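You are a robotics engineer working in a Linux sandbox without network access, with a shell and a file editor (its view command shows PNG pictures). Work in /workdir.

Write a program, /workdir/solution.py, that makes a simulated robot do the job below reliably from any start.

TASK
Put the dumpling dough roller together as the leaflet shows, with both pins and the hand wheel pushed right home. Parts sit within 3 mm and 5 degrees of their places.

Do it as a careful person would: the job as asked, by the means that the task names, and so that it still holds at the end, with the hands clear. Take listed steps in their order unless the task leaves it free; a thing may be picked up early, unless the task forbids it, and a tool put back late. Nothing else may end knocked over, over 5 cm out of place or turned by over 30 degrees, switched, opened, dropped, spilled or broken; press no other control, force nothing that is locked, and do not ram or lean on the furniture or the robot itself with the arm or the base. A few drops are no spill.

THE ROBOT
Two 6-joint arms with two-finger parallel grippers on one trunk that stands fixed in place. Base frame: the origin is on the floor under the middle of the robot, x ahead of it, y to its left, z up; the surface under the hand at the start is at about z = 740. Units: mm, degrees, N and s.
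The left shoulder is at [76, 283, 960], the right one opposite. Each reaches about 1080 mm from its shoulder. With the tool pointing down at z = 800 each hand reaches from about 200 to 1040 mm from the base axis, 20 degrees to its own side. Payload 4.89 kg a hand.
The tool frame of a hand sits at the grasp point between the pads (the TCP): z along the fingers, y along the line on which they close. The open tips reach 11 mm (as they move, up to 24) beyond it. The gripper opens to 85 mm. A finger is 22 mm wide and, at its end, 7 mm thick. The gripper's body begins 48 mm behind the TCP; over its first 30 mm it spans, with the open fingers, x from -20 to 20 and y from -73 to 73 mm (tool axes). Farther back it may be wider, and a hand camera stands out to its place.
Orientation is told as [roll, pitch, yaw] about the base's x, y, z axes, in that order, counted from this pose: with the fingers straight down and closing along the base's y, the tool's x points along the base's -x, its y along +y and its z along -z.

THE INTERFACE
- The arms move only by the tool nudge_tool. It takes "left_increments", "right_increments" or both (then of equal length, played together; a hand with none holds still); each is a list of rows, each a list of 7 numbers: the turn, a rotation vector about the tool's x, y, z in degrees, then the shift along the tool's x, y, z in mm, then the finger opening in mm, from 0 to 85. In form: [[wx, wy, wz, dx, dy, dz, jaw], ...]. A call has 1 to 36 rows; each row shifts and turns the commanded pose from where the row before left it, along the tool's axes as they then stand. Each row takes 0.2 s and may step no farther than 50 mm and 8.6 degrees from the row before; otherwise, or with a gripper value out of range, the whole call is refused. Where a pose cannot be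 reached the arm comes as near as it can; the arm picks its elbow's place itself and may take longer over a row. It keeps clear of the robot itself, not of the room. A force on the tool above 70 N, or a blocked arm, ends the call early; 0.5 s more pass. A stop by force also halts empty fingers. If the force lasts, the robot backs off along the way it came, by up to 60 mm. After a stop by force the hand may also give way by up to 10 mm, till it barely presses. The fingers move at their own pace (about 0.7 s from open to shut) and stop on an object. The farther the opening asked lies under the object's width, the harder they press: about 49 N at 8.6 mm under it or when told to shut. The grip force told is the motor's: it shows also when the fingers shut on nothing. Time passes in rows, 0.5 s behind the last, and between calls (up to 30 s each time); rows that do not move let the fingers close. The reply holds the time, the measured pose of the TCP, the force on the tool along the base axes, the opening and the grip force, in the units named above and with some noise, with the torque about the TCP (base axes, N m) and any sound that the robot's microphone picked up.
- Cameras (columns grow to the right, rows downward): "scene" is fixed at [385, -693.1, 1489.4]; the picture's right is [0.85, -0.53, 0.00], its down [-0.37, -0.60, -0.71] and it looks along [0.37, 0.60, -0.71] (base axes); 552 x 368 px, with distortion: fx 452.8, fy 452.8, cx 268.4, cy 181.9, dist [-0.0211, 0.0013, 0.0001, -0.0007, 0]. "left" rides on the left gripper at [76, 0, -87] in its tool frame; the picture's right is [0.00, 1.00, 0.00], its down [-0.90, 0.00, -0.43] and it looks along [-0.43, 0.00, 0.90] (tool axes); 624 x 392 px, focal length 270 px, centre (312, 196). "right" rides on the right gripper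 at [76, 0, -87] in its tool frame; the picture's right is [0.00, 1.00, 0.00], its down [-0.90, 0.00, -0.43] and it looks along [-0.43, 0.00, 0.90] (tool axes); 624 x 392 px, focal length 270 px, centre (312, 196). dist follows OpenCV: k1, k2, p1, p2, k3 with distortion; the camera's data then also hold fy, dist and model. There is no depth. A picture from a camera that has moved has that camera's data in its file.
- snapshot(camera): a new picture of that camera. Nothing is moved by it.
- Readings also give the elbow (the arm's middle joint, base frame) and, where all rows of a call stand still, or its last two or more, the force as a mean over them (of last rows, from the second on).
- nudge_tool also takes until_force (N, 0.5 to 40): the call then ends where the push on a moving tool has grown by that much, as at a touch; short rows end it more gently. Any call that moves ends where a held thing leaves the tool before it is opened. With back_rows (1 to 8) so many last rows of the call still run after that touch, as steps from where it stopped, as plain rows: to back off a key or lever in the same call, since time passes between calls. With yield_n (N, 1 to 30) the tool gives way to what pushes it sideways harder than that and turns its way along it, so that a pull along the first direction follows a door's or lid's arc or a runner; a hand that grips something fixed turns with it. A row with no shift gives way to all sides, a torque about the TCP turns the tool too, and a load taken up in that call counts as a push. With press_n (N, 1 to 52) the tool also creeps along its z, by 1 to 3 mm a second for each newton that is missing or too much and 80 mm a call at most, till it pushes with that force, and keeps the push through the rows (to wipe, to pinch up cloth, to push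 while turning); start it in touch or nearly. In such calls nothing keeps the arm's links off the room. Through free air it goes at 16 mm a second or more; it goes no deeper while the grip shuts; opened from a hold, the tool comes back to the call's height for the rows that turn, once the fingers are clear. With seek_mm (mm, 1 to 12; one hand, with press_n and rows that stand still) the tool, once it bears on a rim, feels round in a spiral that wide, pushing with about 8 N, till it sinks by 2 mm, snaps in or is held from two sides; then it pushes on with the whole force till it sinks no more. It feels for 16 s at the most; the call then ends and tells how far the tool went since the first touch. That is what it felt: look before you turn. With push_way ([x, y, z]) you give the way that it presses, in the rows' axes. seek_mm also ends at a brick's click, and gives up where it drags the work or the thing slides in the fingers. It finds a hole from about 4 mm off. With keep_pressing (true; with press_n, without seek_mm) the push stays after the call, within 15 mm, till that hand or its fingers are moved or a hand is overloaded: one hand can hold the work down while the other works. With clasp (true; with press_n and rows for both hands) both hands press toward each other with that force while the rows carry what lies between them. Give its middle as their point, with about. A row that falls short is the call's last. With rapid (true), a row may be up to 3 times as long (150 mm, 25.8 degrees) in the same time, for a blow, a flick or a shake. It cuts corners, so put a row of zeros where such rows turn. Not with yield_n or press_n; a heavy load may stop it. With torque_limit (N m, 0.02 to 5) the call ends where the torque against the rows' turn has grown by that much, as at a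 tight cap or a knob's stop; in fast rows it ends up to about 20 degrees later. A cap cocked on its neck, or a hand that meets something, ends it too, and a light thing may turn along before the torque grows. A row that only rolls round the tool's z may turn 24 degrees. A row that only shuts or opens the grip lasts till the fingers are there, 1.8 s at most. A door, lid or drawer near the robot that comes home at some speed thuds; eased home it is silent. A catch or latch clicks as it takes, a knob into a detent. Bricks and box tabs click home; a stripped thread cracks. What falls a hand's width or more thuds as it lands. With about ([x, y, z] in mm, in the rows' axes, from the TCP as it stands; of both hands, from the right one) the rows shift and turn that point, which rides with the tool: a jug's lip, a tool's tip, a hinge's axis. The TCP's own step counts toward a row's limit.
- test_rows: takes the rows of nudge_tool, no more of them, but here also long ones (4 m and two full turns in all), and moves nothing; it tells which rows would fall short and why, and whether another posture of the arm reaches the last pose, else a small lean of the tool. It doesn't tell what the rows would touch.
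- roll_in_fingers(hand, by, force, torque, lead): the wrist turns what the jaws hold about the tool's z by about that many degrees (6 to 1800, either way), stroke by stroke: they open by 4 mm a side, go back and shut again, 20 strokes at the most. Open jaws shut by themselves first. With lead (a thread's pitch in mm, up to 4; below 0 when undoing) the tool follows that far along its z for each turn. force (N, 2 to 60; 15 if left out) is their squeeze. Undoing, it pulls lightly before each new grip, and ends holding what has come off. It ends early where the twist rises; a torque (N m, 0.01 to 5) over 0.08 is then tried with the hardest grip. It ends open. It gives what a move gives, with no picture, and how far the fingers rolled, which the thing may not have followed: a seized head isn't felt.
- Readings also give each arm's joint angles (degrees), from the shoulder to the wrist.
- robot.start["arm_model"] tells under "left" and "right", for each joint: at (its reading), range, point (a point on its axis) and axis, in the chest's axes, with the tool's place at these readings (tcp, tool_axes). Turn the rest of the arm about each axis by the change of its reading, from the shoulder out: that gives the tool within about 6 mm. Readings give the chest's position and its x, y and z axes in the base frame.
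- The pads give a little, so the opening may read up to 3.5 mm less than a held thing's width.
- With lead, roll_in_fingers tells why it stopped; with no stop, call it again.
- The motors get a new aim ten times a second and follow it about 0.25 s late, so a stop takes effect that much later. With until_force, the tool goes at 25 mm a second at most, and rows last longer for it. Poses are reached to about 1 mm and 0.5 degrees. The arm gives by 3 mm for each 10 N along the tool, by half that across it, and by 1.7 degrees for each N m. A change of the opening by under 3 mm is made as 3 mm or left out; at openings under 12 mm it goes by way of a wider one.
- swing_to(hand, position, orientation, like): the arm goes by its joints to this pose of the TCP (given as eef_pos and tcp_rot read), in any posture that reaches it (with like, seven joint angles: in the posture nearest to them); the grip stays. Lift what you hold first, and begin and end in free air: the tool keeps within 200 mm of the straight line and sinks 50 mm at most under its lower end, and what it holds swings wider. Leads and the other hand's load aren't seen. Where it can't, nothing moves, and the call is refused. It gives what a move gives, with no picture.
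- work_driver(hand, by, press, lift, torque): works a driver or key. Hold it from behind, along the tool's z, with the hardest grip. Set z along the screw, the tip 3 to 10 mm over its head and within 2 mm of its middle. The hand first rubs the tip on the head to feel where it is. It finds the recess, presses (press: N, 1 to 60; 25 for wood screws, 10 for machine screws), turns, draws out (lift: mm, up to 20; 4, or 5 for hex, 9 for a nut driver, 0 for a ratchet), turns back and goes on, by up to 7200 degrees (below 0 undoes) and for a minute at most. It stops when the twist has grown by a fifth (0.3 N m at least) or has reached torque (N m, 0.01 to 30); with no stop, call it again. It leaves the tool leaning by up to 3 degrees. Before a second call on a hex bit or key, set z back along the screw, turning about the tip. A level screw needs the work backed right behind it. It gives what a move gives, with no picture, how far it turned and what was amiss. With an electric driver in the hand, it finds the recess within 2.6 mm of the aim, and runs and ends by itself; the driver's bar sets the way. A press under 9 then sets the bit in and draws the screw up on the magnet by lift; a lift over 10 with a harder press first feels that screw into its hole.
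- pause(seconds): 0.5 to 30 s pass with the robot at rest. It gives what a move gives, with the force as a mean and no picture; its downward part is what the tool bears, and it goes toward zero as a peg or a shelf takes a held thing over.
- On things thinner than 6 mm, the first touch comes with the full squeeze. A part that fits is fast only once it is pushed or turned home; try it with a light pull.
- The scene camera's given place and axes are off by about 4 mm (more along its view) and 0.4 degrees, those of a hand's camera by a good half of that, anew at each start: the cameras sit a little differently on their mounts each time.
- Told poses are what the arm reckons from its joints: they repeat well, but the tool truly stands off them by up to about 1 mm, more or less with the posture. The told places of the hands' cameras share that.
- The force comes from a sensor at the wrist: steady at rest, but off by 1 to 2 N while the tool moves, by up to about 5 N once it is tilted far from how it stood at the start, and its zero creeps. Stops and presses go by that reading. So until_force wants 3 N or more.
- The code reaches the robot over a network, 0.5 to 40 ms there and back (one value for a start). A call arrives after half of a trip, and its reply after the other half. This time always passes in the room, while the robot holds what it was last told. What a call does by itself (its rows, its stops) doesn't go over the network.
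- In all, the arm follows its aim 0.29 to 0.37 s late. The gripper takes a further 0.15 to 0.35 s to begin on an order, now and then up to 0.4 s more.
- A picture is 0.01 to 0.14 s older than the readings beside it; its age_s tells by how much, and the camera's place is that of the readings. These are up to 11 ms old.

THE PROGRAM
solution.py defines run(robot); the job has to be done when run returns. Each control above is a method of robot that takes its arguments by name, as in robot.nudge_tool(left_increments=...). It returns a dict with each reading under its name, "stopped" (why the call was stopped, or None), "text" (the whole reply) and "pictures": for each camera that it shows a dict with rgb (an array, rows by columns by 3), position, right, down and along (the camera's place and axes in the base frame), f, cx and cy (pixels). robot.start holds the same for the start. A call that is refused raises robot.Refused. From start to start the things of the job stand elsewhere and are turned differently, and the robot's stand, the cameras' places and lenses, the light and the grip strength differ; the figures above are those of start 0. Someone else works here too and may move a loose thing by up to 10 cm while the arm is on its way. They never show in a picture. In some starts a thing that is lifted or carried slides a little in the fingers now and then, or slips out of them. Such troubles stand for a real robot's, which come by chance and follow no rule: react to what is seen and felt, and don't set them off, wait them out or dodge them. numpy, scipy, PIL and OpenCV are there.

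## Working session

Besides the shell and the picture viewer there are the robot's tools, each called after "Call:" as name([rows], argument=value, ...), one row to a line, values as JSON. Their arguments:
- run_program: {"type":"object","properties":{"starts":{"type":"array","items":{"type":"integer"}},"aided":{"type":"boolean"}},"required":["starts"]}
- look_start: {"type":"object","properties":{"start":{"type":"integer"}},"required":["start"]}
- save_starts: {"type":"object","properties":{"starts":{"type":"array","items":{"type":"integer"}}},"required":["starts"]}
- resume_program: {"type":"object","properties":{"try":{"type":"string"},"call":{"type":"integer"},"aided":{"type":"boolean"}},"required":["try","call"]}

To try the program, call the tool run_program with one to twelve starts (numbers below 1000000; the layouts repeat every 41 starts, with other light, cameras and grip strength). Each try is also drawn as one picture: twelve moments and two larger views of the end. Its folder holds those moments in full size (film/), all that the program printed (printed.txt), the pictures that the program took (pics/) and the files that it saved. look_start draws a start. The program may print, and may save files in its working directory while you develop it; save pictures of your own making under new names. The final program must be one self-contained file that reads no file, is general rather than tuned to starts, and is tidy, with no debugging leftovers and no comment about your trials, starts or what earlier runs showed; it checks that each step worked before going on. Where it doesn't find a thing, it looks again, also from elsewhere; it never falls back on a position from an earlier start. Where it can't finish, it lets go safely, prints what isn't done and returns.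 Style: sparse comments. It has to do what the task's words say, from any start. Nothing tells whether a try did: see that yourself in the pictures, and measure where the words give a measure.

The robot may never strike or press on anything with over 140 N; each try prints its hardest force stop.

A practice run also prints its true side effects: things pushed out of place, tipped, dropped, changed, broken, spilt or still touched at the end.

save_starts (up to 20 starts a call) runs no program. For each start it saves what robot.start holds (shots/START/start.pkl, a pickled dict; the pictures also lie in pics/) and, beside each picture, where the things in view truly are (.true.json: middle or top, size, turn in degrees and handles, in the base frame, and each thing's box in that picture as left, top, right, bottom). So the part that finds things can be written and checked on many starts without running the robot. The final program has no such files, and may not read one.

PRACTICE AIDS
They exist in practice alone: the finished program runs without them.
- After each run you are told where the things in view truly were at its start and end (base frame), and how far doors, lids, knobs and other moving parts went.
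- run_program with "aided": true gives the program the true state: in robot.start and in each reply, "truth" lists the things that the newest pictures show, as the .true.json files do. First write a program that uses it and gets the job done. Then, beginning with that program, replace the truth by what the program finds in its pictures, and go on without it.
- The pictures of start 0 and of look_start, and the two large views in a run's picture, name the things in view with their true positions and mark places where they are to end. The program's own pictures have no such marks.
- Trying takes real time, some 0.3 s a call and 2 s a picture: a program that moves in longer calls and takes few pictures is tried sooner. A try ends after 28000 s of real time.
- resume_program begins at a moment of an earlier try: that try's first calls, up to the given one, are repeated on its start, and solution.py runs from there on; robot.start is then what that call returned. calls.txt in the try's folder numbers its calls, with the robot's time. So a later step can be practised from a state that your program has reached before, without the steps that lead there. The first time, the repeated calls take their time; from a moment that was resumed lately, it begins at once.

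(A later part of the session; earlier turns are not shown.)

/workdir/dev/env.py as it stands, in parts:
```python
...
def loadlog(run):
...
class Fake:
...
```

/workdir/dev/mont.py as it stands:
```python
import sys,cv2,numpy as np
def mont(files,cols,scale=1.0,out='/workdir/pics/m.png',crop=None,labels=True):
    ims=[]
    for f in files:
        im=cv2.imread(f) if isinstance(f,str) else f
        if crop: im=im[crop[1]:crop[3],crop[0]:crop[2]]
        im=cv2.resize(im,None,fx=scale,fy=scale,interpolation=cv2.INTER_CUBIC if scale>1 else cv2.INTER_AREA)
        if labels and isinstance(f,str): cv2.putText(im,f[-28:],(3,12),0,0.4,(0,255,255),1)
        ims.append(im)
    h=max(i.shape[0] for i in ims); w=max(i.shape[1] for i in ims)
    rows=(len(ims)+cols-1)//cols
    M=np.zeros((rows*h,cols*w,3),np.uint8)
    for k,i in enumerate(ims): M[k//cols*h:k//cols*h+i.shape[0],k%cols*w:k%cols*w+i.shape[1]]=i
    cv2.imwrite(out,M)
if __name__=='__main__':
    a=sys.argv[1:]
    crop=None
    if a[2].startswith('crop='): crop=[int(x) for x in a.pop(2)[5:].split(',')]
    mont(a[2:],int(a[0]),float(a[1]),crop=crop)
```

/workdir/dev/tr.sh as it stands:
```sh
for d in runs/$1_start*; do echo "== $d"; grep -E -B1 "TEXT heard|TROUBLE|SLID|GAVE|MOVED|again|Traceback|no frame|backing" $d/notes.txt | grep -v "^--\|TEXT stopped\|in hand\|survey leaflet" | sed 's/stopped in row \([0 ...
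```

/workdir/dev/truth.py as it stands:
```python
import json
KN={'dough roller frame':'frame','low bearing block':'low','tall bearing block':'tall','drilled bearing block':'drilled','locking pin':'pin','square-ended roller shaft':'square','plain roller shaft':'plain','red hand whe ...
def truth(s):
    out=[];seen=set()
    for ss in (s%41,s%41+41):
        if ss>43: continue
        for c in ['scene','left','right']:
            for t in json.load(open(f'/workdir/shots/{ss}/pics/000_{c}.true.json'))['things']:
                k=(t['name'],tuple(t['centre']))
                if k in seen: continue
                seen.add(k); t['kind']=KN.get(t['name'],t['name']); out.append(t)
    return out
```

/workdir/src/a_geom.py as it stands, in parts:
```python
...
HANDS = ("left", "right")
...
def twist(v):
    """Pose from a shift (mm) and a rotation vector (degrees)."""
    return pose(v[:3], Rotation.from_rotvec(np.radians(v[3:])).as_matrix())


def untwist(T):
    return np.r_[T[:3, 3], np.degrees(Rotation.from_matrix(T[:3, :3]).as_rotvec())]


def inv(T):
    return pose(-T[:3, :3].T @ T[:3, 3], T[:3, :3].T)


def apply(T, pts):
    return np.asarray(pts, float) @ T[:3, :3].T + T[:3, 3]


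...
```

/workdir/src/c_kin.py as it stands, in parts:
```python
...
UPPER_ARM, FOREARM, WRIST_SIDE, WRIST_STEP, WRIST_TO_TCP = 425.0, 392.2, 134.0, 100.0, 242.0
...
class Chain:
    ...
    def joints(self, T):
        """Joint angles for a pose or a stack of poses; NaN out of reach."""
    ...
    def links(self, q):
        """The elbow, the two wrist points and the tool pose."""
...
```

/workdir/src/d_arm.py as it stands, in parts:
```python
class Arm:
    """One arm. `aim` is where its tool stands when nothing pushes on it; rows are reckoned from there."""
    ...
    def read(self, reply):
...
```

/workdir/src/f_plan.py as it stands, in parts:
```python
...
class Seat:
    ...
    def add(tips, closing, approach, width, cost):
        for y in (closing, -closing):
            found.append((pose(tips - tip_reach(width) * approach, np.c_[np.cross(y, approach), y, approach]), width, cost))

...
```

```bash
cd /workdir && sh dev/tr.sh 023 && for s in 4 7 23; do echo "=== $s"; sed -n '/green plate/,$p' runs/023_start$s/notes.txt | cut -c1-210; done
```

```text
== runs/023_start23
p22 t186   seated [0.51, 0.5, 0.5, 0.15] [1.7 0.2 -0.7 -0.4 0.4 -0.3]
p22 t186 TROUBLE the low block on the wheel side is not to be seen
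p40 t300   SLID [-2.7 0.0 0.6 -0.0 8.9 0.0]
p108 t820   in 35.27 8 [-1.3 -0.7 -2.1] [35.3 -0.2 0.7 -0.0 -0.4 0.3]
p108 t821 TROUBLE the hand wheel does not go on
p108 t835 travel stopped None [741.3 -380.5 1012.0 76.2 133.0 9.5] [-0.1 1.5 -1.8]
p108 t835 TROUBLE the arm was stopped on its way
p120 t912   SLID [3.6 -0.0 0.2 0.0 8.6 0.0]
p126 t938   SLID [-9.1 -0.0 8.3 -0.1 -2.8 -0.1]
p132 t974 travel stopped None [567.4 -100.3 946.0 -74.6 116.9 -27.1] [-0.1 1.5 3.1]
p132 t974 TROUBLE the arm was stopped on its way
p132 t975 travel stopped None [567.5 -100.4 946.0 -74.5 116.8 -27.2] [-0.1 1.3 3.2]
p132 t975 TROUBLE the arm was stopped on its way
p132 t976 travel stopped None [567.5 -100.4 946.1 -74.5 116.8 -27.2] [-0.2 1.4 2.9]
p132 t976 TROUBLE the arm was stopped on its way
p132 t976 travel stopped None [567.5 -100.4 946.1 -74.5 116.8 -27.2] [-0.2 1.2 3.0]
p132 t976 TROUBLE the arm was stopped on its way
p132 t978 travel stopped None [567.5 -100.4 946.1 -74.5 116.8 -27.2] [0.0 1.4 3.1]
p132 t978 TROUBLE the arm was stopped on its way
p132 t978 GAVE UP the arm was stopped on its way
p132 t978 travel stopped None [567.5 -100.4 946.1 -74.5 116.8 -27.2] [-0.1 1.4 3.1]
p132 t978 GAVE UP the arm was stopped on its way
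== runs/023_start4
p22 t199   seated [0.44, 0.45, 0.48, 0.07] [1.0 -0.1 -0.6 0.1 -0.9 0.1]
p22 t199 TROUBLE the low block on the wheel side is not to be seen
p38 t269   again pin 0.96 0.89 3.35 3.04
p39 t285   pick -0.15 0.71 [0.3 -0.5 0.0 0.4 -0.1 -2.5]
p39 t285 TROUBLE the low part is not where it was
p55 t353   again low 0.71 -0.41 15.86 2.24
== runs/023_start7
=== 4
c297 p86 t727 green plate 0.37 r15 r15 right short 0 at [865.1 -239.3 808.4] G [-6.1 0.0 60.5 0.0 165.0 0.0]
c300 p87 t733   pick 0.94 0.91 [-2.0 0.3 -0.1 -0.3 -0.4 0.1]
c304 p87 t740   lifted 0.10 [0.2 0.8 -0.6]
c304 p87 t740  green plate 2.11 r15 r15 right short 0
c307 p87 t757   posted [-289.8 0.0 77.6] [-1.0 -0.0 -0.0]
c309 p89 t757   in hand 0.75 [-0.4 1.5 0.4]
c311 p89 t763   in 0.51 0 [0.2 0.6 1.6] [-0.2 -0.4 0.5 -0.0 -0.2 -0.1]
c313 p89 t766   share 1.00
c315 p91 t766   seated [0.86] [-0.7 0.1 -0.7 -0.4 0.2 0.0]
c315 p91 t766 yellow plate 0.00 r0 r0 right short 0 at [775.3 -241.1 806.9] G [0.0 0.0 60.6 0.0 180.0 0.0]
c319 p92 t777   pick 0.88 0.90 [-0.2 -0.5 0.1 0.0 -0.1 0.2]
c323 p92 t784   lifted 0.10 [-0.2 0.1 -1.0]
c323 p92 t784  yellow plate 0.00 r0 r0 right short 0
c326 p92 t801   posted [-289.8 0.0 77.6] [1.0 0.0 0.0]
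c328 p94 t801   in hand 0.88 [0.2 -0.2 -0.6]
c330 p94 t804   in 96.47 0 [-0.4 0.1 0.7] [0.5 -0.4 96.5 -0.2 -0.2 0.1]
c333 p96 t805   in hand 0.87 [-0.1 0.0 0.0]
c335 p96 t807   in 96.43 0 [-0.2 -0.7 1.2] [0.2 0.5 96.4 0.3 0.2 -0.2]
c338 p98 t808   in hand 0.87 [0.0 -0.1 -0.1]
c340 p98 t811   in 96.84 0 [0.3 -0.2 0.9] [0.3 -0.1 96.8 -0.1 0.0 0.3]
c343 p100 t812   in hand 0.87 [0.3 0.1 -0.1]
c345 p100 t815   in 96.65 0 [0.2 -0.3 0.5] [0.4 -0.8 96.7 -0.2 -0.1 -0.3]
c348 p102 t816   in hand 0.87 [-0.4 0.1 0.3]
c350 p102 t819   in 96.25 0 [0.1 0.8 0.6] [-1.4 -0.2 96.3 -0.2 0.2 0.3]
c353 p104 t820   in hand 0.86 [0.4 -0.2 -0.1]
c355 p104 t823   in 96.47 0 [-0.2 -1.1 0.7] [1.2 1.7 96.5 0.4 -0.1 -0.2]
c358 p106 t824   in hand 0.89 [-0.6 0.0 0.2]
c360 p106 t827   in 96.93 0 [0.1 -0.1 0.6] [-0.1 -0.9 96.9 0.2 -0.1 0.2]
c363 p108 t828   in hand 0.88 [-0.0 -0.1 0.2]
c365 p108 t831   in 96.50 0 [0.2 0.7 0.6] [-0.4 -0.1 96.5 -0.4 -0.3 -0.2]
c368 p110 t832   in hand 0.88 [0.1 -0.3 -0.2]
c370 p110 t838   in 5.20 0 [-1.7 -0.9 -0.3] [0.9 -0.1 5.2 0.2 0.2 0.1]
c371 p110 t840   on -0.30 [-1.9 -1.4 8.5] [0.9 0.3 -0.3 -0.1 0.1 0.2]
c373 p110 t843   share 1.00
c375 p112 t843   seated [0.89] [0.3 -0.0 0.3 0.0 0.1 0.3]
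c377 p112 t858   posted [0.0 -181.9 105.0] [0.0 -1.0 0.0]
c379 p113 t868   posted [0.0 -54.4 202.8] [0.0 0.0 1.0]
c380 p114 t868   shaft 0.69 [-1.4 0.0 71.2 -25.0 0.0 0.0] 0.60@-1 0.58@2 0.57@22 0.57@26 0.54@32 0.56@45 0.69@65 0.69@70 0.69@72 0.68@73
c380 p114 t868 hand wheel 9.71 r0 r11 l11 l65 right short None at [862.3 -357.6 807.1] G [1.5 0.0 52.8 127.3 -127.3 0.0]
c383 p115 t876   pick 0.83 0.77 [0.1 0.8 -0.1 -0.1 -0.0 -0.1]
c387 p115 t883   lifted 0.00 [0.1 0.1 -2.0]
c387 p115 t883  hand wheel 9.71 r0 r11 l11 l65 right short None
c390 p116 t894   in hand 0.73 [-0.6 -0.0 0.0] 0.70 [-0.3 -0.6 0.0] 0.68 [-1.4 -0.5 0.9]
c392 p116 t897   laid [0.2 -0.3 0.7 0.2 0.2 0.3] [0.5 -0.3 -1.5]
c395 p117 t900   lies [0.3 -0.4 0.1 0.4 -0.3 0.3]
c395 p117 t900 hand wheel 4.64 l11 l65 left short 4 at [570.3 -0.4 799.8] G [1.5 0.0 52.8 127.3 -127.3 0.0]
c399 p118 t914   pick 0.79 0.77 [0.2 0.3 -0.3 -0.0 0.0 0.1]
c403 p118 t922   lifted 0.00 [1.7 0.3 -2.0]
c403 p118 t922  hand wheel 4.59 l11 l65 left short 4
c406 p118 t944   posted [60.0 -223.9 62.1] [-0.0 1.0 -0.0]
c408 p120 t944   in hand 0.73 [-0.6 -0.7 0.2]
c410 p120 t948   in 4.32 4 [0.4 4.1 -3.3] [4.3 0.2 -0.2 0.3 0.0 -0.1]
c412 p120 t951   share 0.99
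c414 p122 t951   seated [0.71, 0.72] [4.0 0.7 -0.4 -5.9 0.4 -0.1]
c414 p122 t951   push right [26.2 20.2 5.7 105.3 -8.4 -11.1] 10
c419 p122 t970   pushed 0.93 False [2.6 0.0 1.0]
c421 p122 t981   posted [-223.9 -60.0 62.1] [1.0 0.0 -0.0]
c421 p122 t981   share 0.96
c423 p124 t981   seated [0.82] [-1.0 0.4 -1.1 12.2 0.1 0.4]
=== 7
c210 p51 t513 green plate 0.00 r0 r0 right short 0 at [723.8 -293.0 806.1] G [0.0 0.0 60.6 0.0 180.0 0.0]
c213 p52 t520   pick 0.90 0.83 [-0.1 -0.2 0.0 0.0 -0.2 0.2]
c217 p52 t526   lifted -0.10 [-0.9 0.6 -0.4]
c217 p52 t526  green plate 0.13 r0 r0 right short 0
c219 p52 t539   posted [129.9 225.0 150.0] [1.0 0.3 -0.0]
c221 p54 t539   in hand 0.79 [-0.4 -0.2 0.3]
c223 p54 t542   in 96.97 0 [-0.3 -1.0 1.6] [0.3 0.5 97.0 -0.2 -0.1 0.0]
c226 p56 t542   in hand 0.80 [-0.3 -0.4 0.3]
c228 p56 t549   in -0.14 0 [-1.6 -2.8 1.9] [0.8 0.8 -0.1 0.3 0.1 -0.1]
c230 p56 t552   share 1.00
c232 p58 t552   seated [0.89] [0.1 0.3 -0.7 -0.2 0.2 0.0]
c232 p58 t552 yellow plate 0.00 r0 r0 right short 0 at [634.0 -298.2 805.7] G [0.0 0.0 60.6 0.0 180.0 0.0]
c236 p59 t567   pick 0.80 0.93 [0.2 -0.2 0.2 0.1 0.1 -0.1]
c240 p59 t573   lifted -0.10 [-0.8 0.4 -0.4]
c240 p59 t573  yellow plate 0.13 r0 r0 right short 0
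c242 p59 t586   posted [-289.8 0.0 77.6] [-1.0 -0.3 -0.0]
c244 p61 t586   in hand 0.83 [0.1 0.3 0.0]
c246 p61 t593   in -0.46 0 [-0.6 -0.8 0.9] [-0.8 -0.1 -0.5 0.1 0.2 -0.1]
c248 p61 t596   share 1.00
c250 p63 t596   seated [0.84] [0.3 -1.2 0.6 -0.7 0.1 0.1]
c252 p63 t607   posted [52.5 -195.9 54.4] [0.3 -1.0 -0.0]
c254 p64 t616   posted [14.1 -52.5 202.8] [0.0 0.0 1.0]
c255 p65 t616   shaft 0.79 [-0.6 0.0 71.2 -4.8 0.0 0.0] 0.78@-1 0.77@4 0.77@6 0.66@18 0.52@34 0.51@44 0.54@56 0.65@68 0.79@85 0.78@87
c255 p65 t616 hand wheel 1.69 r0 r5 right short 11 at [691.2 -437.2 806.0] G [1.5 0.0 59.8 127.3 -127.3 0.0]
c258 p66 t624   pick 0.80 0.93 [-0.5 0.4 0.3 0.2 0.3 -0.1]
c262 p66 t631   lifted 0.00 [-1.1 0.6 -1.4]
c262 p66 t631  hand wheel 1.39 r0 r5 right short 11
c264 p66 t647   posted [-163.9 -163.9 62.1] [-0.3 1.0 -0.0]
c266 p68 t647   in hand 0.77 [-0.5 -0.5 0.8]
c268 p68 t650   in 10.88 11 [-1.0 -1.7 -2.3] [10.9 -0.4 -0.1 -0.1 0.4 0.1]
c270 p68 t653   share 0.97
c272 p70 t653   seated [0.7, 0.86, 0.78] [10.2 0.1 0.0 3.9 2.5 -0.1]
c272 p70 t653   push right [26.2 -0.4 21.0 -178.0 -0.2 18.7] 10
c278 p70 t674   pushed 1.01 False [0.0 -0.2 -0.1]
c281 p70 t686   posted [-223.9 -60.0 62.1] [1.0 0.3 -0.0]
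c281 p70 t686   share 1.00
c283 p72 t686   seated [0.85] [-0.7 0.3 -0.5 0.5 0.4 0.9]
=== 23
c247 p68 t600 green plate 0.00 r0 r0 right short 0 at [736.7 -149.3 806.4] G [0.0 0.0 60.6 0.0 180.0 0.0]
c251 p69 t616   pick 0.90 0.88 [-0.5 0.0 -0.1 -0.2 -0.2 0.2]
c255 p69 t623   lifted 0.00 [0.0 1.4 -1.3]
c255 p69 t623  green plate 0.04 r0 r0 right short 0
c257 p69 t634   posted [-289.8 0.0 77.6] [1.0 0.0 -0.0]
c259 p71 t634   in hand 0.80 [0.5 -0.5 0.6]
c261 p71 t637   in 97.33 0 [-1.6 -0.2 0.1] [-0.2 0.7 97.3 0.2 0.0 0.1]
c264 p73 t638   in hand 0.79 [-0.6 -0.1 0.0]
c266 p73 t641   in 97.46 0 [-1.1 0.4 0.9] [0.6 -0.7 97.5 -0.2 -0.1 0.1]
c269 p75 t642   in hand 0.78 [0.0 0.1 0.1]
c271 p75 t645   in 97.03 0 [-1.7 0.2 0.4] [0.8 1.1 97.0 0.2 0.3 -0.3]
c274 p77 t646   in hand 0.81 [-0.1 -0.0 0.1]
c276 p77 t648   in 97.16 0 [-1.1 0.7 0.5] [-0.4 -2.2 97.2 -0.2 0.1 0.2]
c279 p79 t650   in hand 0.79 [0.1 -0.0 0.1]
c281 p79 t652   in 96.57 0 [-2.3 0.1 0.2] [-0.4 0.4 96.6 -0.0 -0.4 0.2]
c284 p81 t653   in hand 0.81 [-0.1 -0.2 0.0]
c286 p81 t656   in 97.40 0 [-1.4 0.0 0.6] [0.4 0.6 97.4 -0.2 0.1 -0.3]
c289 p83 t657   in hand 0.79 [0.1 0.2 -0.0]
c291 p83 t660   in 96.95 0 [-0.9 -0.1 0.2] [-0.3 0.4 97.0 0.3 0.4 0.1]
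c294 p85 t661   in hand 0.77 [0.0 -0.2 -0.2]
c296 p85 t664   in 97.41 0 [-1.1 -0.4 0.3] [-0.0 -0.4 97.4 -0.3 -0.1 0.1]
c299 p87 t665   in hand 0.78 [0.0 0.1 0.2]
c301 p87 t671   in 0.13 0 [-1.8 0.2 0.0] [0.9 -0.3 0.1 0.0 -0.0 -0.2]
c303 p87 t674   share 1.00
c305 p89 t674   seated [0.88] [0.4 0.4 -0.7 0.8 0.2 0.2]
c305 p89 t674 yellow plate 0.00 l0 l0 left short 0 at [647.2 -144.1 806.4] G [0.0 0.0 60.6 0.0 180.0 0.0]
c309 p90 t687   pick 0.84 0.92 [-0.8 0.2 0.1 0.3 -0.1 -0.2]
c313 p90 t694   lifted 0.00 [-0.7 0.2 0.2]
c313 p90 t694  yellow plate 0.04 l0 l0 left short 0
c315 p90 t706   posted [-289.8 0.0 77.6] [-1.0 -0.0 -0.0]
c317 p92 t706   in hand 0.77 [-0.8 0.4 0.3]
c319 p92 t708   in 96.48 0 [-0.4 0.1 1.2] [-0.1 -0.2 96.5 -0.2 0.1 0.4]
c322 p94 t710   in hand 0.80 [0.1 -0.1 -0.2]
c324 p94 t716   in -0.31 0 [-0.6 0.5 1.5] [0.2 -0.6 -0.3 -0.2 0.0 0.0]
c326 p94 t720   share 1.00
c328 p96 t720   seated [0.86] [-0.3 -0.2 -0.0 -0.7 -0.0 0.2]
c330 p96 t730   posted [-47.1 -175.7 105.0] [0.0 -1.0 0.0]
c332 p97 t735   posted [0.0 -67.3 251.1] [0.0 0.0 1.0]
c333 p98 t735   shaft 0.65 [-0.4 0.0 71.2 -3.2 0.0 0.0] 0.64@0 0.63@2 0.64@5 0.56@21 0.55@28 0.51@48 0.52@54 0.53@64 0.63@85 0.65@87
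c333 p98 t735 hand wheel 10.79 r55 r35 right short 8 at [896.8 -244.9 771.5] G [1.5 -35.4 -56.6 -25.1 25.1 87.4]
c337 p99 t751   pick 0.96 1.04 [1.2 -0.2 -0.4 -0.1 -0.0 0.3]
c345 p99 t763   lifted 0.20 [0.2 0.9 -1.4]
c345 p99 t763  hand wheel 3.69 r69 r35 right short 8
c354 p100 t786   in hand 0.45 [1.2 0.0 -0.0] 0.42 [0.2 2.4 -0.0] 0.41 [-1.3 2.7 4.9]
c356 p100 t788   in 32.26 8 [-1.2 -1.0 0.5] [32.3 0.9 -0.6 0.4 -0.0 -0.0]
c358 p101 t789   in hand 0.41 [0.2 0.0 -0.0] 0.42 [-0.5 1.7 -0.0] 0.42 [0.9 0.9 -3.5]
c360 p101 t793   in 34.76 8 [-1.1 -0.5 -2.7] [34.8 0.2 -0.5 0.0 0.1 0.1]
c362 p102 t794   in hand 0.54 [-0.0 0.0 -0.0] 0.51 [-1.8 3.9 -0.0] 0.48 [0.8 1.6 -3.6]
c364 p102 t798   in 37.88 8 [-1.5 -0.2 -1.4] [37.9 0.6 -0.3 -0.2 0.2 -0.1]
c366 p103 t799   in hand 0.45 [-0.0 -0.0 0.0] 0.42 [-0.6 1.1 -0.0] 0.42 [0.5 1.0 -2.8]
c368 p104 t800   in hand 0.47 [0.1 -0.0 0.0] 0.46 [-1.1 3.4 -0.0] 0.42 [0.1 2.3 -2.9]
c370 p105 t802   in hand 0.42 [0.0 -0.0 0.0] 0.38 [-0.5 0.8 -0.0] 0.41 [0.6 0.8 -2.9]
c372 p105 t804   in 36.39 8 [-1.0 -0.4 -1.6] [36.4 0.5 -0.1 0.2 0.5 -0.1]
c374 p106 t805   in hand 0.43 [-0.1 -0.0 0.0] 0.39 [0.2 -0.6 0.0] 0.40 [0.6 0.8 -3.0]
c376 p106 t810   in 34.99 8 [-1.2 -0.5 -2.7] [35.0 1.1 -0.9 0.1 0.0 -0.1]
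c378 p107 t811   in hand 0.41 [0.1 -0.0 0.0] 0.38 [-0.5 2.5 -0.0] 0.37 [0.4 3.2 -3.0]
c380 p107 t815   in 36.95 8 [-0.8 -0.5 -2.0] [36.9 -0.4 -0.6 0.1 0.1 -0.2]
c382 p108 t816   in hand 0.42 [-0.2 -0.0 -0.0] 0.39 [0.0 -0.5 0.0] 0.40 [0.6 0.5 -2.9]
c384 p108 t820   in 35.27 8 [-1.3 -0.7 -2.1] [35.3 -0.2 0.7 -0.0 -0.4 0.3]
c385 p108 t821 TROUBLE the hand wheel does not go on
c387 p108 t835 travel stopped None [741.3 -380.5 1012.0 76.2 133.0 9.5] [-0.1 1.5 -1.8]
c387 p108 t835 TROUBLE the arm was stopped on its way
c404 p116 t875 survey leaflet 0.77 frame 0.79 wheel 1.04 yellow 0.86 green 0.88 drilled 0.76 drilled 0.86 low 0.51 tall 0.68 tall 0.59 square 0.69 tray 0.70 plain 0.60 pin 0.71 pin 0.41 low 0.71 []
c405 p116 t882   posted [0.0 -67.3 251.1] [0.0 -1.0 0.0]
c407 p117 t889   posted [-183.8 0.0 183.8] [0.0 0.0 1.0]
c408 p118 t889   shaft 0.61 [-0.2 0.0 71.2 5.9 0.0 0.0] 0.60@-1 0.60@4 0.61@6 0.59@20 0.49@34 0.49@43 0.42@56 0.56@70 0.61@83 0.60@86
c408 p118 t889  hand wheel 3.96 r35 r26 right short 13
c412 p118 t912   posted [-158.9 -91.8 49.2] [-0.0 1.0 0.0]
c414 p120 t912   in hand 0.39 [3.6 0.2 8.6]
c414 p120 t912   SLID [3.6 -0.0 0.2 0.0 8.6 0.0]
c414 p120 t912  hand wheel 3.87 r26 r18 right short 13
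c418 p120 t933   posted [-116.4 -116.4 95.0] [-0.0 1.0 -0.0]
c420 p122 t933   in hand 0.36 [-4.9 -1.6 2.1]
c423 p124 t934   in hand 0.36 [-0.7 0.4 0.5]
c425 p124 t937   in 24.21 13 [-0.7 1.3 0.5] [24.2 -2.2 -2.6 0.7 0.3 -0.0]
c428 p126 t938   in hand 0.68 [-3.5 10.0 -5.4]
c428 p126 t938   SLID [-9.1 -0.0 8.3 -0.1 -2.8 -0.1]
c428 p126 t938  hand wheel 3.27 r14 r20 right short 8
c434 p126 t961   posted [-180.0 -103.9 120.0] [-0.0 1.0 -0.0]
c436 p128 t961   in hand 0.78 [-0.6 1.0 -0.3]
c438 p128 t964   in 21.05 8 [-2.3 0.2 0.4] [21.1 -0.3 -0.4 -0.2 0.1 0.0]
c441 p130 t965   in hand 0.78 [-0.7 0.6 0.2]
c443 p130 t968   in 8.21 8 [-0.8 0.2 -3.8] [8.2 0.0 -0.1 0.1 -0.0 0.0]
c445 p130 t972   share 1.00
c447 p132 t972   seated [0.79, 0.83, 0.78] [8.2 -0.6 0.1 -1.7 3.9 0.0]
c447 p132 t972   push right [31.9 -13.6 -6.5 36.3 -85.2 -135.5] 10
c448 p132 t974 travel stopped None [567.4 -100.3 946.0 -74.6 116.9 -27.1] [-0.1 1.5 3.1]
c448 p132 t974 TROUBLE the arm was stopped on its way
c449 p132 t975 travel stopped None [567.5 -100.4 946.0 -74.5 116.8 -27.2] [-0.1 1.3 3.2]
c449 p132 t975 TROUBLE the arm was stopped on its way
c450 p132 t976 travel stopped None [567.5 -100.4 946.1 -74.5 116.8 -27.2] [-0.2 1.4 2.9]
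c450 p132 t976 TROUBLE the arm was stopped on its way
c451 p132 t976 travel stopped None [567.5 -100.4 946.1 -74.5 116.8 -27.2] [-0.2 1.2 3.0]
c451 p132 t976 TROUBLE the arm was stopped on its way
c452 p132 t978 travel stopped None [567.5 -100.4 946.1 -74.5 116.8 -27.2] [0.0 1.4 3.1]
c452 p132 t978 TROUBLE the arm was stopped on its way
c452 p132 t978 GAVE UP the arm was stopped on its way
c453 p132 t978 travel stopped None [567.5 -100.4 946.1 -74.5 116.8 -27.2] [-0.1 1.4 3.1]
c453 p132 t978 GAVE UP the arm was stopped on its way
```

```bash
cd /workdir && cat > /tmp/t.py <<'E'
exec(open('/workdir/dev/env.py').read())
L=loadlog('023_start4'); k=0
for n,kw,rep in L[1:]:
    if n=='snapshot':
        k+=1
        if k in (94,110,112,114): print(k,[t for t in rep['truth'] if any(w in t['name'] for w in('yellow','frame','square'))])
E
python3 /tmp/t.py | cut -c1-900; sed -n 1,30p runs/023_start4/notes.txt | cut -c1-200
```

```text
94 [{'name': 'dough roller frame', 'centre': [798.0, -36.0, 813.0], 'size': [140.0, 150.0, 147.0], 'yaw': -88.0, 'tilt': 0, 'foot_top_z': [740.0, 887.0]}, {'name': 'square-ended roller shaft', 'centre': [799.0, -44.0, 812.0], 'size': [182.0, 43.0, 43.0], 'yaw': -88.0, 'tilt': 18, 'foot_top_z': [784.0, 839.0]}, {'name': 'yellow guard plate', 'centre': [769.0, -37.0, 953.0], 'size': [100.0, 4.0, 118.0], 'yaw': 91.0, 'tilt': 1, 'foot_top_z': [894.0, 1013.0]}]
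110 [{'name': 'dough roller frame', 'centre': [798.0, -36.0, 813.0], 'size': [140.0, 150.0, 147.0], 'yaw': -88.0, 'tilt': 0, 'foot_top_z': [740.0, 887.0]}, {'name': 'square-ended roller shaft', 'centre': [799.0, -44.0, 812.0], 'size': [182.0, 43.0, 43.0], 'yaw': -88.0, 'tilt': 18, 'foot_top_z': [784.0, 839.0]}, {'name': 'yellow guard plate', 'centre': [768.0, -36.0, 953.0], 'size': [100.0, 4.0, 118.0], 'yaw': 91.0, 'tilt': 1, 'foot_top_z': [894.0, 1013.0]}]
112 [{'name': 'dough roller frame', 'centre': [798.0, -36.0, 813.0], 'size': [140.0, 150.0, 147.0], 'yaw': -88.0, 'tilt': 0, 'foot_top_z': [740.0, 887.0]}, {'name': 'square-ended roller shaft', 'centre': [799.0, -44.0, 812.0], 'size': [182.0, 43.0, 43.0], 'yaw': -88.0, 'tilt': 18, 'foot_top_z': [784.0, 839.0]}, {'name': 'yellow guard plate', 'centre': [768.0, -37.0, 849.0], 'size': [100.0, 4.0, 118.0], 'yaw': 92.0, 'tilt': 0, 'foot_top_z': [790.0, 908.0]}]
114 [{'name': 'dough roller frame', 'centre': [798.0, -36.0, 813.0], 'size': [140.0, 150.0, 147.0], 'yaw': -88.0, 'tilt': 0, 'foot_top_z': [740.0, 887.0]}, {'name': 'square-ended roller shaft', 'centre': [799.0, -44.0, 812.0], 'size': [182.0, 43.0, 43.0], 'yaw': -88.0, 'tilt': 18, 'foot_top_z': [784.0, 839.0]}, {'name': 'yellow guard plate', 'centre': [768.0, -37.0, 849.0], 'size': [100.0, 4.0, 118.0], 'yaw': 92.0, 'tilt': 0, 'foot_top_z': [790.0, 908.0]}]
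c34 p16 t66 survey leaflet 0.83 frame 0.80 green 0.91 yellow 0.90 wheel 0.77 drilled 0.76 low 0.74 tall 0.73 drilled 0.72 tall 0.68 square 0.69 tray 0.67 plain 0.65 pin 0.96 pin 0.96 ['low']
c34 p16 t66 awkward [0.6 0.0 0.1 0.2 0.0 0.4 0.0 1.3]
c34 p16 t66 flour tray 0.55 r1 r0 right short 0 at [702.8 -265.5 759.3] G [-11.0 0.0 16.5 0.0 180.0 0.0]
c37 p17 t101   pick 0.71 0.67 [1.1 0.2 -0.9 -0.0 0.5 0.2]
c41 p17 t108   lifted 1.00 [0.2 -0.7 -0.2]
c41 p17 t108  flour tray 0.00 r1 r0 right short 0
c42 p17 t115   share 1.00
c43 p18 t115   in hand 0.69 [0.5 -0.0 -0.0] 0.65 [0.5 -0.9 0.0] 0.61 [0.5 -0.9 -0.0]
c47 p18 t125   in 3.08 0 [0.4 0.5 0.0] [0.2 0.6 3.1 -0.1 0.2 0.3]
c48 p18 t142   felt -0.99 [-0.8 -1.5 6.3] [0.3 0.6 -1.0 -0.1 -1.1 0.2]
c50 p18 t146   share 0.81
c51 p19 t146   seated [0.7] [-0.4 0.8 0.5 -0.4 -0.7 -0.6]
c51 p19 t146 low block on the gear side 2.60 l3 l0 left short 16 at [677.1 366.3 756.6] G [0.0 0.0 22.5 127.3 -127.3 0.0]
c55 p20 t160   pick 0.73 0.74 [0.8 0.6 -0.6 -0.6 -0.5 -0.1]
c59 p20 t167   lifted 0.40 [0.5 0.1 -1.4]
c59 p20 t167  low block on the gear side 2.00 l2 l0 left short 16
c60 p20 t174   share 1.00
c61 p21 t174   in hand 0.67 [-0.2 0.0 0.0] 0.67 [-0.2 1.1 0.0] 0.64 [-0.3 1.0 0.8]
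c63 p21 t177   in 90.02 16 [0.0 0.6 1.3] [-0.3 0.0 90.0 -0.2 0.3 0.1]
c64 p21 t187   felt 10.12 [-0.2 0.5 -0.6] [-0.1 0.6 10.1 -0.1 -0.1 0.1]
c67 p21 t192   share 1.00
c68 p21 t199   posted [0.0 183.5 49.2] [0.0 -1.0 -0.0]
c69 p22 t199   seated [0.44, 0.45, 0.48, 0.07] [1.0 -0.1 -0.6 0.1 -0.9 0.1]
c69 p22 t199 TROUBLE the low block on the wheel side is not to be seen
c103 p38 t269   again pin 0.96 0.89 3.35 3.04
c103 p38 t269 survey leaflet 0.83 frame 0.80 green 0.91 yellow 0.90 wheel 0.77 drilled 0.76 low 0.48 tall 0.73 drilled 0.72 tall 0.68 square 0.69 tray 0.70 plain 0.65 pin 0.96 pin 0.96 low 0.71 []
c103 p38 t269 low block on the wheel side 7.90 l2 l0 r0 r0 left short None at [865.0 436.0 749.5] G [-0.0 0.0 18.1 0.0 180.0 0.0]
c107 p39 t285   pick -0.15 0.71 [0.3 -0.5 0.0 0.4 -0.1 -2.5]
c107 p39 t285 TROUBLE the low part is not where it was
c141 p55 t353   again low 0.71 -0.41 15.86 2.24
```

```bash
cd /workdir && cat > /tmp/t.py <<'E'
exec(open('/workdir/dev/env.py').read())
L=loadlog('023_start23')
for c in (346,347,348,349,350,351,352,353,386,387,447,448,449):
    n,kw,rep=L[c]; h='left' if 'left_increments' in kw else 'right'
    print(c,n,[(k,len(v) if isinstance(v,list) else v) for k,v in kw.items()])
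    print('   ',[l for l in rep['text'].split('\n') if not any(l.startswith(w) for w in ('left_','right_','chest','time'))][:5])
    if 'left_eef_pos' in rep: print('   L',rep['left_eef_pos'],rep['left_joint angles'],'\n   R',rep['right_eef_pos'],rep['right_joint angles'])
E
python3 /tmp/t.py | cut -c1-420
```

```text
346 nudge_tool [('right_increments', 36)]
    ["right joints allow a turn about the tool's z of: [160.0, -180.0]"]
   L [448.4, 519.9, 1062.7] [-33.8, -14.7, 0.0, 114.4, 99.7, 90.1, -33.5] 
   R [700.7, -76.5, 873.0] [14.8, 60.1, 0.0, 36.4, 62.6, 82.0, 11.8]
347 nudge_tool [('right_increments', 2)]
    ["right joints allow a turn about the tool's z of: [160.0, -180.0]"]
   L [448.5, 519.8, 1062.7] [-33.8, -14.7, 0.0, 114.4, 99.7, 90.1, -33.5] 
   R [703.7, -74.9, 867.0] [14.9, 61.2, 0.0, 35.0, 62.1, 81.9, 11.9]
348 nudge_tool [('left_increments', 32)]
    ['left hand out of reach, approached as far as the arm can: row 24 (row 24: the arm would meet the other arm; short by 25.0 mm and 4.0 degrees)', "left joints allow a turn about the tool's z of: [250.0, -90.0]"]
   L [632.3, -16.1, 973.3] [39.1, 33.4, 0.0, 98.7, 171.4, 130.3, 79.6] 
   R [703.7, -74.8, 867.1] [14.9, 61.2, 0.0, 35.1, 62.2, 81.9, 11.8]
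349 nudge_tool [('left_increments', 18)]
    ['left hand out of reach, approached as far as the arm can: row 3 (row 3: the arm would meet the other arm; short by 7.0 mm and 6.0 degrees)', "left joints allow a turn about the tool's z of: [250.0, -90.0]"]
   L [632.4, -15.9, 973.5] [39.0, 33.3, 0.0, 98.9, 172.0, 130.1, 79.6] 
   R [703.8, -74.8, 867.1] [14.9, 61.2, 0.0, 35.1, 62.2, 81.9, 11.9]
350 nudge_tool [('left_increments', 11)]
    ['left hand out of reach, approached as far as the arm can: row 3 (row 3: the arm would meet the other arm; short by 26.0 mm and 4.0 degrees)', "left joints allow a turn about the tool's z of: [250.0, -90.0]"]
   L [632.4, -15.9, 973.4] [39.0, 33.3, 0.0, 98.9, 172.0, 130.1, 79.6] 
   R [703.8, -74.8, 867.1] [14.9, 61.2, 0.0, 35.1, 62.2, 81.9, 11.8]
351 nudge_tool [('left_increments', 11)]
    ['left hand out of reach, approached as far as the arm can: row 3 (row 3: the arm would meet the other arm; short by 30.0 mm and 3.0 degrees)', "left joints allow a turn about the tool's z of: [250.0, -90.0]"]
   L [632.4, -15.9, 973.4] [39.0, 33.3, 0.0, 98.9, 172.0, 130.1, 79.6] 
   R [703.8, -74.8, 867.1] [14.9, 61.2, 0.0, 35.1, 62.2, 81.9, 11.8]
352 nudge_tool [('left_increments', 11)]
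    ['left hand out of reach, approached as far as the arm can: row 3 (row 3: the arm would meet the other arm; short by 11.0 mm and 4.0 degrees)', "left joints allow a turn about the tool's z of: [0.0, -90.0]"]
   L [631.3, -20.8, 971.5] [39.0, 33.1, 0.0, 98.6, 170.8, 128.7, 81.2] 
   R [703.8, -74.8, 867.1] [14.9, 61.2, 0.0, 35.1, 62.2, 81.9, 11.8]
353 nudge_tool [('left_increments', 15)]
    ['left hand out of reach, approached as far as the arm can: row 3 (row 3: the arm would meet the other arm; short by 13.0 mm and 7.0 degrees)', "left joints allow a turn about the tool's z of: [0.0, -90.0]"]
   L [631.4, -20.9, 971.5] [39.0, 33.1, 0.0, 98.6, 170.8, 128.6, 81.2] 
   R [703.8, -74.8, 867.1] [14.9, 61.2, 0.0, 35.1, 62.2, 81.9, 11.8]
386 nudge_tool [('left_increments', 26)]
    ["left joints allow a turn about the tool's z of: [140.0, -200.0]"]
   L [445.5, 519.0, 1060.5] [-34.2, -15.3, 0.0, 115.2, 100.1, 89.8, -33.9] 
   R [705.1, -77.9, 867.6] [14.5, 61.3, 0.0, 35.0, 61.9, 81.5, 11.5]
387 nudge_tool [('right_increments', 36)]
    ["right joints allow a turn about the tool's z of: [120.0, -220.0]"]
   L [445.7, 519.1, 1060.4] [-34.2, -15.3, 0.0, 115.2, 100.1, 89.9, -33.9] 
   R [740.6, -379.6, 1012.4] [-6.5, 17.3, 0.0, 100.7, 145.2, 94.0, 52.1]
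447 snapshot [('camera', 'left')]
    ['taken']
448 nudge_tool [('left_increments', 34)]
    ['left hand out of reach, approached as far as the arm can: row 2 (row 2: the arm would meet the other arm; short by 12.0 mm and 0.0 degrees)', "left joints allow a turn about the tool's z of: [270.0, -70.0]"]
   L [566.7, -99.7, 947.1] [45.3, 32.8, 0.0, 97.1, 162.6, 122.1, 100.7] 
   R [707.5, -49.8, 927.4] [17.5, 49.9, 0.0, 46.8, 77.4, 84.3, 16.1]
449 nudge_tool [('left_increments', 32)]
    ['left hand out of reach, approached as far as the arm can: row 1 (row 1: the arm would meet the other arm; short by 12.0 mm and 0.0 degrees)', "left joints allow a turn about the tool's z of: [270.0, -70.0]"]
   L [566.8, -99.8, 947.1] [45.3, 32.8, 0.0, 97.1, 162.7, 122.1, 100.7] 
   R [707.6, -49.9, 927.4] [17.5, 49.9, 0.0, 46.8, 77.4, 84.3, 16.1]
```

```bash
cd /workdir && cat > /tmp/t.py <<'E'
exec(open('/workdir/dev/env.py').read())
L=loadlog('023_start23'); a=Arm(Fake(L[0][2]),'right')
for c in (383,384,385,386,387):
    n,kw,rep=L[c]
    if 'right_increments' not in kw: continue
    p=[r for n,k,r in L[:c] if 'right_eef_pos' in r][-1]; a.read(p); T=a.told
    for r in kw['right_increments']:
        T=T@twist(np.roll(r[:6],3))
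        if c==387: print(a.chain.joints(T).round(), np.round(r,1))
    a.read(rep); print(c,untwist(inv(T)@a.told), rep['stopped'],rep['time']-p['time'],rep['text'][-300:] if c==387 else '')
E
python3 /tmp/t.py | cut -c1-420
```

```text
383 [-0.02  0.37  0.27 -0.01  0.    0.05] None 2.3999999999999773 
384 [  0.02 -27.87   0.14  -0.49   0.03   0.09] None 1.8999999999999773 
385 [ 0.17 -1.77 -0.25  0.    0.    0.  ] None 1.0 
[15. 61. 35. 62. 81. 12.] [0. 0. 0. 0. 0. 0. 0.]
[15. 61. 35. 62. 81. 12.] [0. 0. 0. 0. 0. 0. 0.]
[13. 59. 38. 64. 82. 10.] [ -0.6  -1.5  -0.3   2.8 -16.5 -12.3   0. ]
[12. 57. 40. 65. 82.  9.] [ -0.6  -1.5  -0.3   2.6 -16.4 -12.6   0. ]
[11. 54. 43. 67. 83.  8.] [ -0.5  -1.5  -0.2   4.  -16.6 -11.    0. ]
[ 9. 52. 46. 69. 83.  7.] [ -0.5  -1.5  -0.2   3.8 -16.5 -11.3   0. ]
[ 8. 49. 49. 71. 83.  6.] [ -0.4  -1.5  -0.2   5.2 -16.6  -9.8   0. ]
[ 7. 47. 51. 73. 84.  5.] [ -0.4  -1.5  -0.2   5.  -16.5 -10.    0. ]
[ 6. 44. 55. 75. 84.  4.] [ -0.3  -1.5  -0.1   6.4 -16.3  -8.5   0. ]
[ 4. 42. 57. 76. 84.  2.] [ -0.3  -1.5  -0.1   6.2 -16.3  -8.8   0. ]
[ 3. 39. 60. 78. 85.  1.] [ -0.2  -1.5  -0.1   7.6 -16.   -7.2   0. ]
[ 2. 37. 63. 80. 85.  0.] [ -0.2  -1.5  -0.1   7.4 -15.9  -7.5   0. ]
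[ 0. 34. 67. 82. 85. -1.] [ -0.   -1.5  -0.1   8.8 -15.4  -6.    0. ]
[-1. 32. 70. 84. 86. -2.] [ -0.   -1.5  -0.1   8.6 -15.4  -6.2   0. ]
[-2. 29. 73. 86. 86. -3.] [  0.1  -1.5  -0.    9.9 -14.7  -4.8   0. ]
[-4. 27. 76. 88. 86. -5.] [  0.1  -1.5  -0.    9.7 -14.7  -5.    0. ]
[-5. 24. 79. 90. 87. -6.] [  0.2  -1.5   0.   10.9 -13.9  -3.6   0. ]
[-6. 22. 82. 92. 87. -7.] [  0.2  -1.5   0.   10.8 -13.9  -3.8   0. ]
[-7. 19. 85. 94. 87. -8.] [  0.3  -1.5   0.1  11.9 -13.   -2.4   0. ]
[-9. 16. 88. 96. 88. -9.] [  0.3  -1.5   0.1  11.8 -13.   -2.6   0. ]
[-10.  14.  92.  98.  88. -11.] [  0.4  -1.4   0.1  12.7 -11.9  -1.3   0. ]
[-11.  11.  95. 100.  88. -12.] [  0.4  -1.4   0.1  12.7 -12.   -1.5   0. ]
[-13.   9.  98. 102.  89. -13.] [  0.5  -1.4   0.1  13.5 -10.8  -0.2   0. ]
[-14.   6. 101. 104.  89. -14.] [  0.5  -1.4   0.1  13.5 -10.8  -0.4   0. ]
[-15.   4. 104. 106.  89. -15.] [ 0.6 -1.3  0.1 14.2 -9.6  0.9  0. ]
[-17.   1. 108. 108.  90. -17.] [ 0.6 -1.3  0.1 14.2 -9.6  0.7  0. ]
[-16.   3. 107. 112.  90. -10.] [  1.   -2.6   5.8 -20.2   1.6   1.8   0. ]
[-15.   4. 106. 116.  90.  -3.] [  0.6  -2.7   5.9 -19.5   4.5   2.4   0. ]
[-14.   6. 106. 120.  91.   4.] [  0.2  -2.8   5.9 -18.3   7.1   2.9   0. ]
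[-13.   7. 105. 123.  91.  11.] [ -0.1  -2.8   5.9 -16.8   9.5   3.4   0. ]
[-12.   9. 104. 127.  92.  18.] [ -0.5  -2.7   6.  -14.8  11.7   3.9   0. ]
[-11.  11. 104. 131.  92.  25.] [ -0.9  -2.7   6.  -12.6  13.5   4.3   0. ]
[-10.  12. 103. 135.  92.  32.] [ -1.2  -2.5   6.  -10.1  14.9   4.7   0. ]
[ -9.  14. 103. 138.  93.  38.] [-1.5 -2.3  6.1 -7.4 15.9  5.   0. ]
[ -8.  16. 102. 142.  93.  45.] [-1.8 -2.1  6.1 -4.7 16.4  5.3  0. ]
[ -7.  17. 101. 146.  94.  52.] [-2.1 -1.8  6.2 -1.9 16.5  5.5  0. ]
387 [ 0.73  1.8  -1.39  0.29  0.11 -0.34] None 8.100000000000023 dth: 11.9
right_gripper_force: 43.0
right_joint angles: [-6.5, 17.3, 0.0, 100.7, 145.2, 94.0, 52.1]
right_elbow: [186.1, -427.0, 1365.9]
right joints allow a turn about the tool's z of: [120.0, -220.0]
chest position: [0.1, -0.2, 960.1]
chest axes: [[1.0, 0.0, 0.0], [0.0, 1.0, 0.0], [0.0, 0.0, 1.0]]
```

```bash
cd /workdir && cat > /tmp/guard.py <<'E'
exec(open('/workdir/dev/env.py').read())
import re
def segd(p,q,r,s):
    A=np.linspace(p,q,25)[:,None]; B=np.linspace(r,s,25)[None]
    return np.linalg.norm(A-B,axis=2).min()
names=['up','fore','w1','w2','hand']
def segs(arm):
    q=arm.chain.joints(arm.told)
    if not np.isfinite(q).all(): return None
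    a,b,c,T=arm.chain.links(q); w=apply(T,(0,0,-WRIST_TO_TCP)); P=[arm.chain.base,a,b,c,w,apply(T,(0,0,-20))]
    return list(zip(P,P[1:]))
ev=[];ok=[]
for d in sorted(glob.glob('runs/02[0-9]_*'))+sorted(glob.glob('runs/01[6-9]_*')):
    try: L=loadlog(d[5:])
    except Exception as e: continue
    arms=[Arm(Fake(L[0][2]),h) for h in HANDS]
    for c,(n,kw,rep) in enumerate(L[1:],1):
        if n!='nudge_tool': continue
        for a in arms: a.read(rep)
        if np.linalg.norm(arms[0].told[:3,3]-arms[1].told[:3,3])>600: continue
        S=[segs(a) for a in arms]
        if None in S: continue
        D=np.array([[segd(*s,*t) for t in S[1]] for s in S[0]])
        (ev if 'meet the other' in rep['text'] else ok).append((d,c,D))
print('lowest reached (rows left, cols right)\n',np.min([D for _,_,D in ok],0).round())
seen=set()
for d,c,D in ev:
    key=(d,D.round(-1).tobytes())
    if key in seen: continue
    seen.add(key); k=np.argsort(D,None)[:5]
    print(d,c,[(names[i//5],names[i%5],round(D.flat[i])) for i in k])
E
python3 /tmp/guard.py
```

```text
lowest reached (rows left, cols right)
 [[488. 444. 360. 286. 286.]
 [385. 264. 213. 213. 239.]
 [283. 264. 213. 213. 170.]
 [226. 178. 222. 222. 170.]
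 [226. 178. 182. 172. 119.]]
runs/022_start11 462 [('hand', 'w2', 181), ('hand', 'w1', 181), ('hand', 'fore', 217), ('w2', 'fore', 217), ('hand', 'hand', 228)]
runs/022_start11 485 [('hand', 'w2', 181), ('hand', 'w1', 181), ('hand', 'fore', 218), ('w2', 'fore', 218), ('hand', 'hand', 228)]
runs/022_start14 418 [('hand', 'w2', 200), ('hand', 'w1', 200), ('hand', 'fore', 206), ('w2', 'fore', 206), ('w2', 'up', 229)]
runs/023_start23 348 [('hand', 'hand', 149), ('hand', 'w1', 213), ('hand', 'w2', 213), ('w2', 'fore', 249), ('hand', 'fore', 249)]
runs/023_start23 349 [('hand', 'hand', 149), ('hand', 'w1', 213), ('hand', 'w2', 213), ('w2', 'fore', 251), ('hand', 'fore', 251)]
runs/023_start23 352 [('hand', 'hand', 148), ('hand', 'w1', 213), ('hand', 'w2', 213), ('w2', 'fore', 249), ('hand', 'fore', 249)]
runs/023_start23 360 [('hand', 'hand', 149), ('hand', 'w1', 216), ('hand', 'w2', 216), ('w2', 'fore', 251), ('hand', 'fore', 251)]
runs/023_start23 364 [('hand', 'hand', 150), ('hand', 'w1', 217), ('hand', 'w2', 217), ('w2', 'fore', 251), ('hand', 'fore', 251)]
runs/023_start23 417 [('hand', 'fore', 225), ('w2', 'fore', 225), ('w2', 'up', 230), ('hand', 'up', 230), ('hand', 'hand', 238)]
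runs/023_start23 431 [('hand', 'fore', 224), ('w2', 'fore', 224), ('hand', 'hand', 228), ('w2', 'up', 239), ('hand', 'up', 239)]
runs/023_start23 448 [('hand', 'hand', 170), ('w2', 'fore', 218), ('hand', 'fore', 218), ('w2', 'up', 241), ('hand', 'up', 241)]
```

```bash
cd /workdir && cat > /tmp/t.py <<'E'
exec(open('/workdir/dev/env.py').read())
L=loadlog('023_start23')
for c in (356,360,364,384,417,425,431):
    n,kw,rep=L[c]
    print(c,n,[(k,len(v) if isinstance(v,list) else v) for k,v in kw.items()],rep['stopped'])
    print('   ',[l for l in rep['text'].split('\n') if not any(l.startswith(w) for w in ('left_','right_','chest','time'))][:5])
    print('   L',rep['left_eef_pos'],rep['left_joint angles'],'\n   R',rep['right_eef_pos'],rep['right_joint angles'])
E
python3 /tmp/t.py | cut -c1-420; python3 - <<'E'
exec(open('/workdir/dev/env.py').read())
m=loadlog('023_start23')[0][2]['arm_model']; print(json.dumps(m['left'])[:1500])
E
```

```text
356 nudge_tool [('right_increments', 4), ('until_force', 5)] None
    ['right hand out of reach, approached as far as the arm can: row 1 (row 1: the arm would meet the other arm; short by 8.0 mm and 0.0 degrees)', "right joints allow a turn about the tool's z of: [160.0, -180.0]"]
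   L [631.4, -20.9, 971.5] [39.0, 33.1, 0.0, 98.6, 170.8, 128.6, 81.2] 
   R [703.8, -74.8, 867.1] [14.9, 61.2, 0.0, 35.1, 62.2, 81.8, 11.8]
360 nudge_tool [('right_increments', 6), ('until_force', 5)] None
    ['right hand out of reach, approached as far as the arm can: row 3 (row 3: the arm would meet the other arm; short by 8.0 mm and 0.0 degrees)', "right joints allow a turn about the tool's z of: [160.0, -180.0]"]
   L [631.4, -20.8, 971.5] [39.0, 33.1, 0.0, 98.6, 170.8, 128.6, 81.2] 
   R [704.9, -77.2, 868.5] [14.7, 61.3, 0.0, 34.7, 61.8, 81.9, 11.8]
364 nudge_tool [('right_increments', 6), ('until_force', 5)] None
    ['right hand out of reach, approached as far as the arm can: row 3 (row 3: the arm would meet the other arm; short by 10.0 mm and 0.0 degrees)', "right joints allow a turn about the tool's z of: [160.0, -180.0]"]
   L [631.4, -20.8, 971.5] [39.0, 33.1, 0.0, 98.6, 170.8, 128.6, 81.2] 
   R [704.7, -80.1, 868.2] [14.6, 61.5, 0.0, 34.4, 61.3, 82.2, 11.4]
384 nudge_tool [('right_increments', 7), ('until_force', 5)] None
    ['right hand out of reach, approached as far as the arm can: row 4 (row 4: the arm would meet the other arm; short by 9.0 mm and 0.0 degrees)', "right joints allow a turn about the tool's z of: [160.0, -180.0]"]
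   L [631.4, -20.8, 971.5] [39.0, 33.1, 0.0, 98.6, 170.8, 128.6, 81.2] 
   R [705.1, -78.0, 867.4] [14.5, 61.3, 0.0, 34.9, 61.9, 81.5, 11.5]
417 nudge_tool [('left_increments', 36)] None
    ['left hand out of reach, approached as far as the arm can: row 29 (row 29: the arm would meet the other arm; short by 32.0 mm and 6.0 degrees)', "left joints allow a turn about the tool's z of: [310.0, -30.0]"]
   L [497.4, -11.9, 961.8] [50.8, 28.8, 0.0, 96.4, 119.6, 145.8, 143.2] 
   R [697.8, -75.1, 876.2] [16.1, 46.9, 0.0, 60.0, 89.5, 85.1, 15.1]
425 nudge_tool [('right_increments', 3), ('until_force', 5)] stopped in row 2 (right hand): the force on the tool changed by as much as was asked; the commanded pose now lies on the row's line, as far along as the tool got
    ["right joints allow a turn about the tool's z of: [150.0, -190.0]", "stopped in row 2 (right hand): the force on the tool changed by as much as was asked; the commanded pose now lies on the row's line, as far along as the tool got"]
   L [593.4, -94.2, 863.4] [48.6, 51.8, 0.0, 91.3, 182.9, 143.5, 147.7] 
   R [693.9, -66.2, 876.2] [17.2, 44.8, 0.0, 64.1, 95.2, 86.2, 16.1]
431 nudge_tool [('left_increments', 36)] None
    ['left hand out of reach, approached as far as the arm can: row 28 (row 28: the arm would meet the other arm; short by 22.0 mm and 4.0 degrees)', "left joints allow a turn about the tool's z of: [310.0, -30.0]"]
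   L [507.6, 3.8, 965.8] [48.7, 27.6, 0.0, 96.7, 119.3, 144.1, 138.4] 
   R [693.3, -76.8, 883.4] [16.0, 47.4, 0.0, 58.0, 85.7, 84.8, 14.8]
{"at": [-12.67, -6.74, 0.0, 110.82, 104.03, 90.03, -12.64], "range": [[-170.0, 170.0], [-95.0, 112.0], [0.0, 0.0], [2.0, 164.0], [-66.0, 273.0], [-170.0, 170.0], [-175.0, 175.0]], "point": [[60.0, 420.0, 0.0], [90.3, 285.4, 0.0], [90.3, 285.4, 0.0], [12.9, 402.2, 422.1], [383.9, 485.6, 326.7], [411.7, 361.7, 326.7], [509.2, 383.6, 226.6]], "axis": [[0.0, 0.0, -1.0], [-0.2193, 0.9757, 0.0], [0.0, 0.0, 0.0], [-0.2193, 0.9757, 0.0], [0.2193, -0.9757, 0.0], [0.9757, 0.2193, -0.0009], [0.001, -0.0002, 1.0]], "slides": [false, false, false, false, false, false, false], "tcp": [509.0, 383.7, 84.5], "tool_axes": [[-1.0, -0.0005, 0.001], [-0.0005, 1.0, 0.0002], [-0.001, 0.0002, -1.0]]}
```

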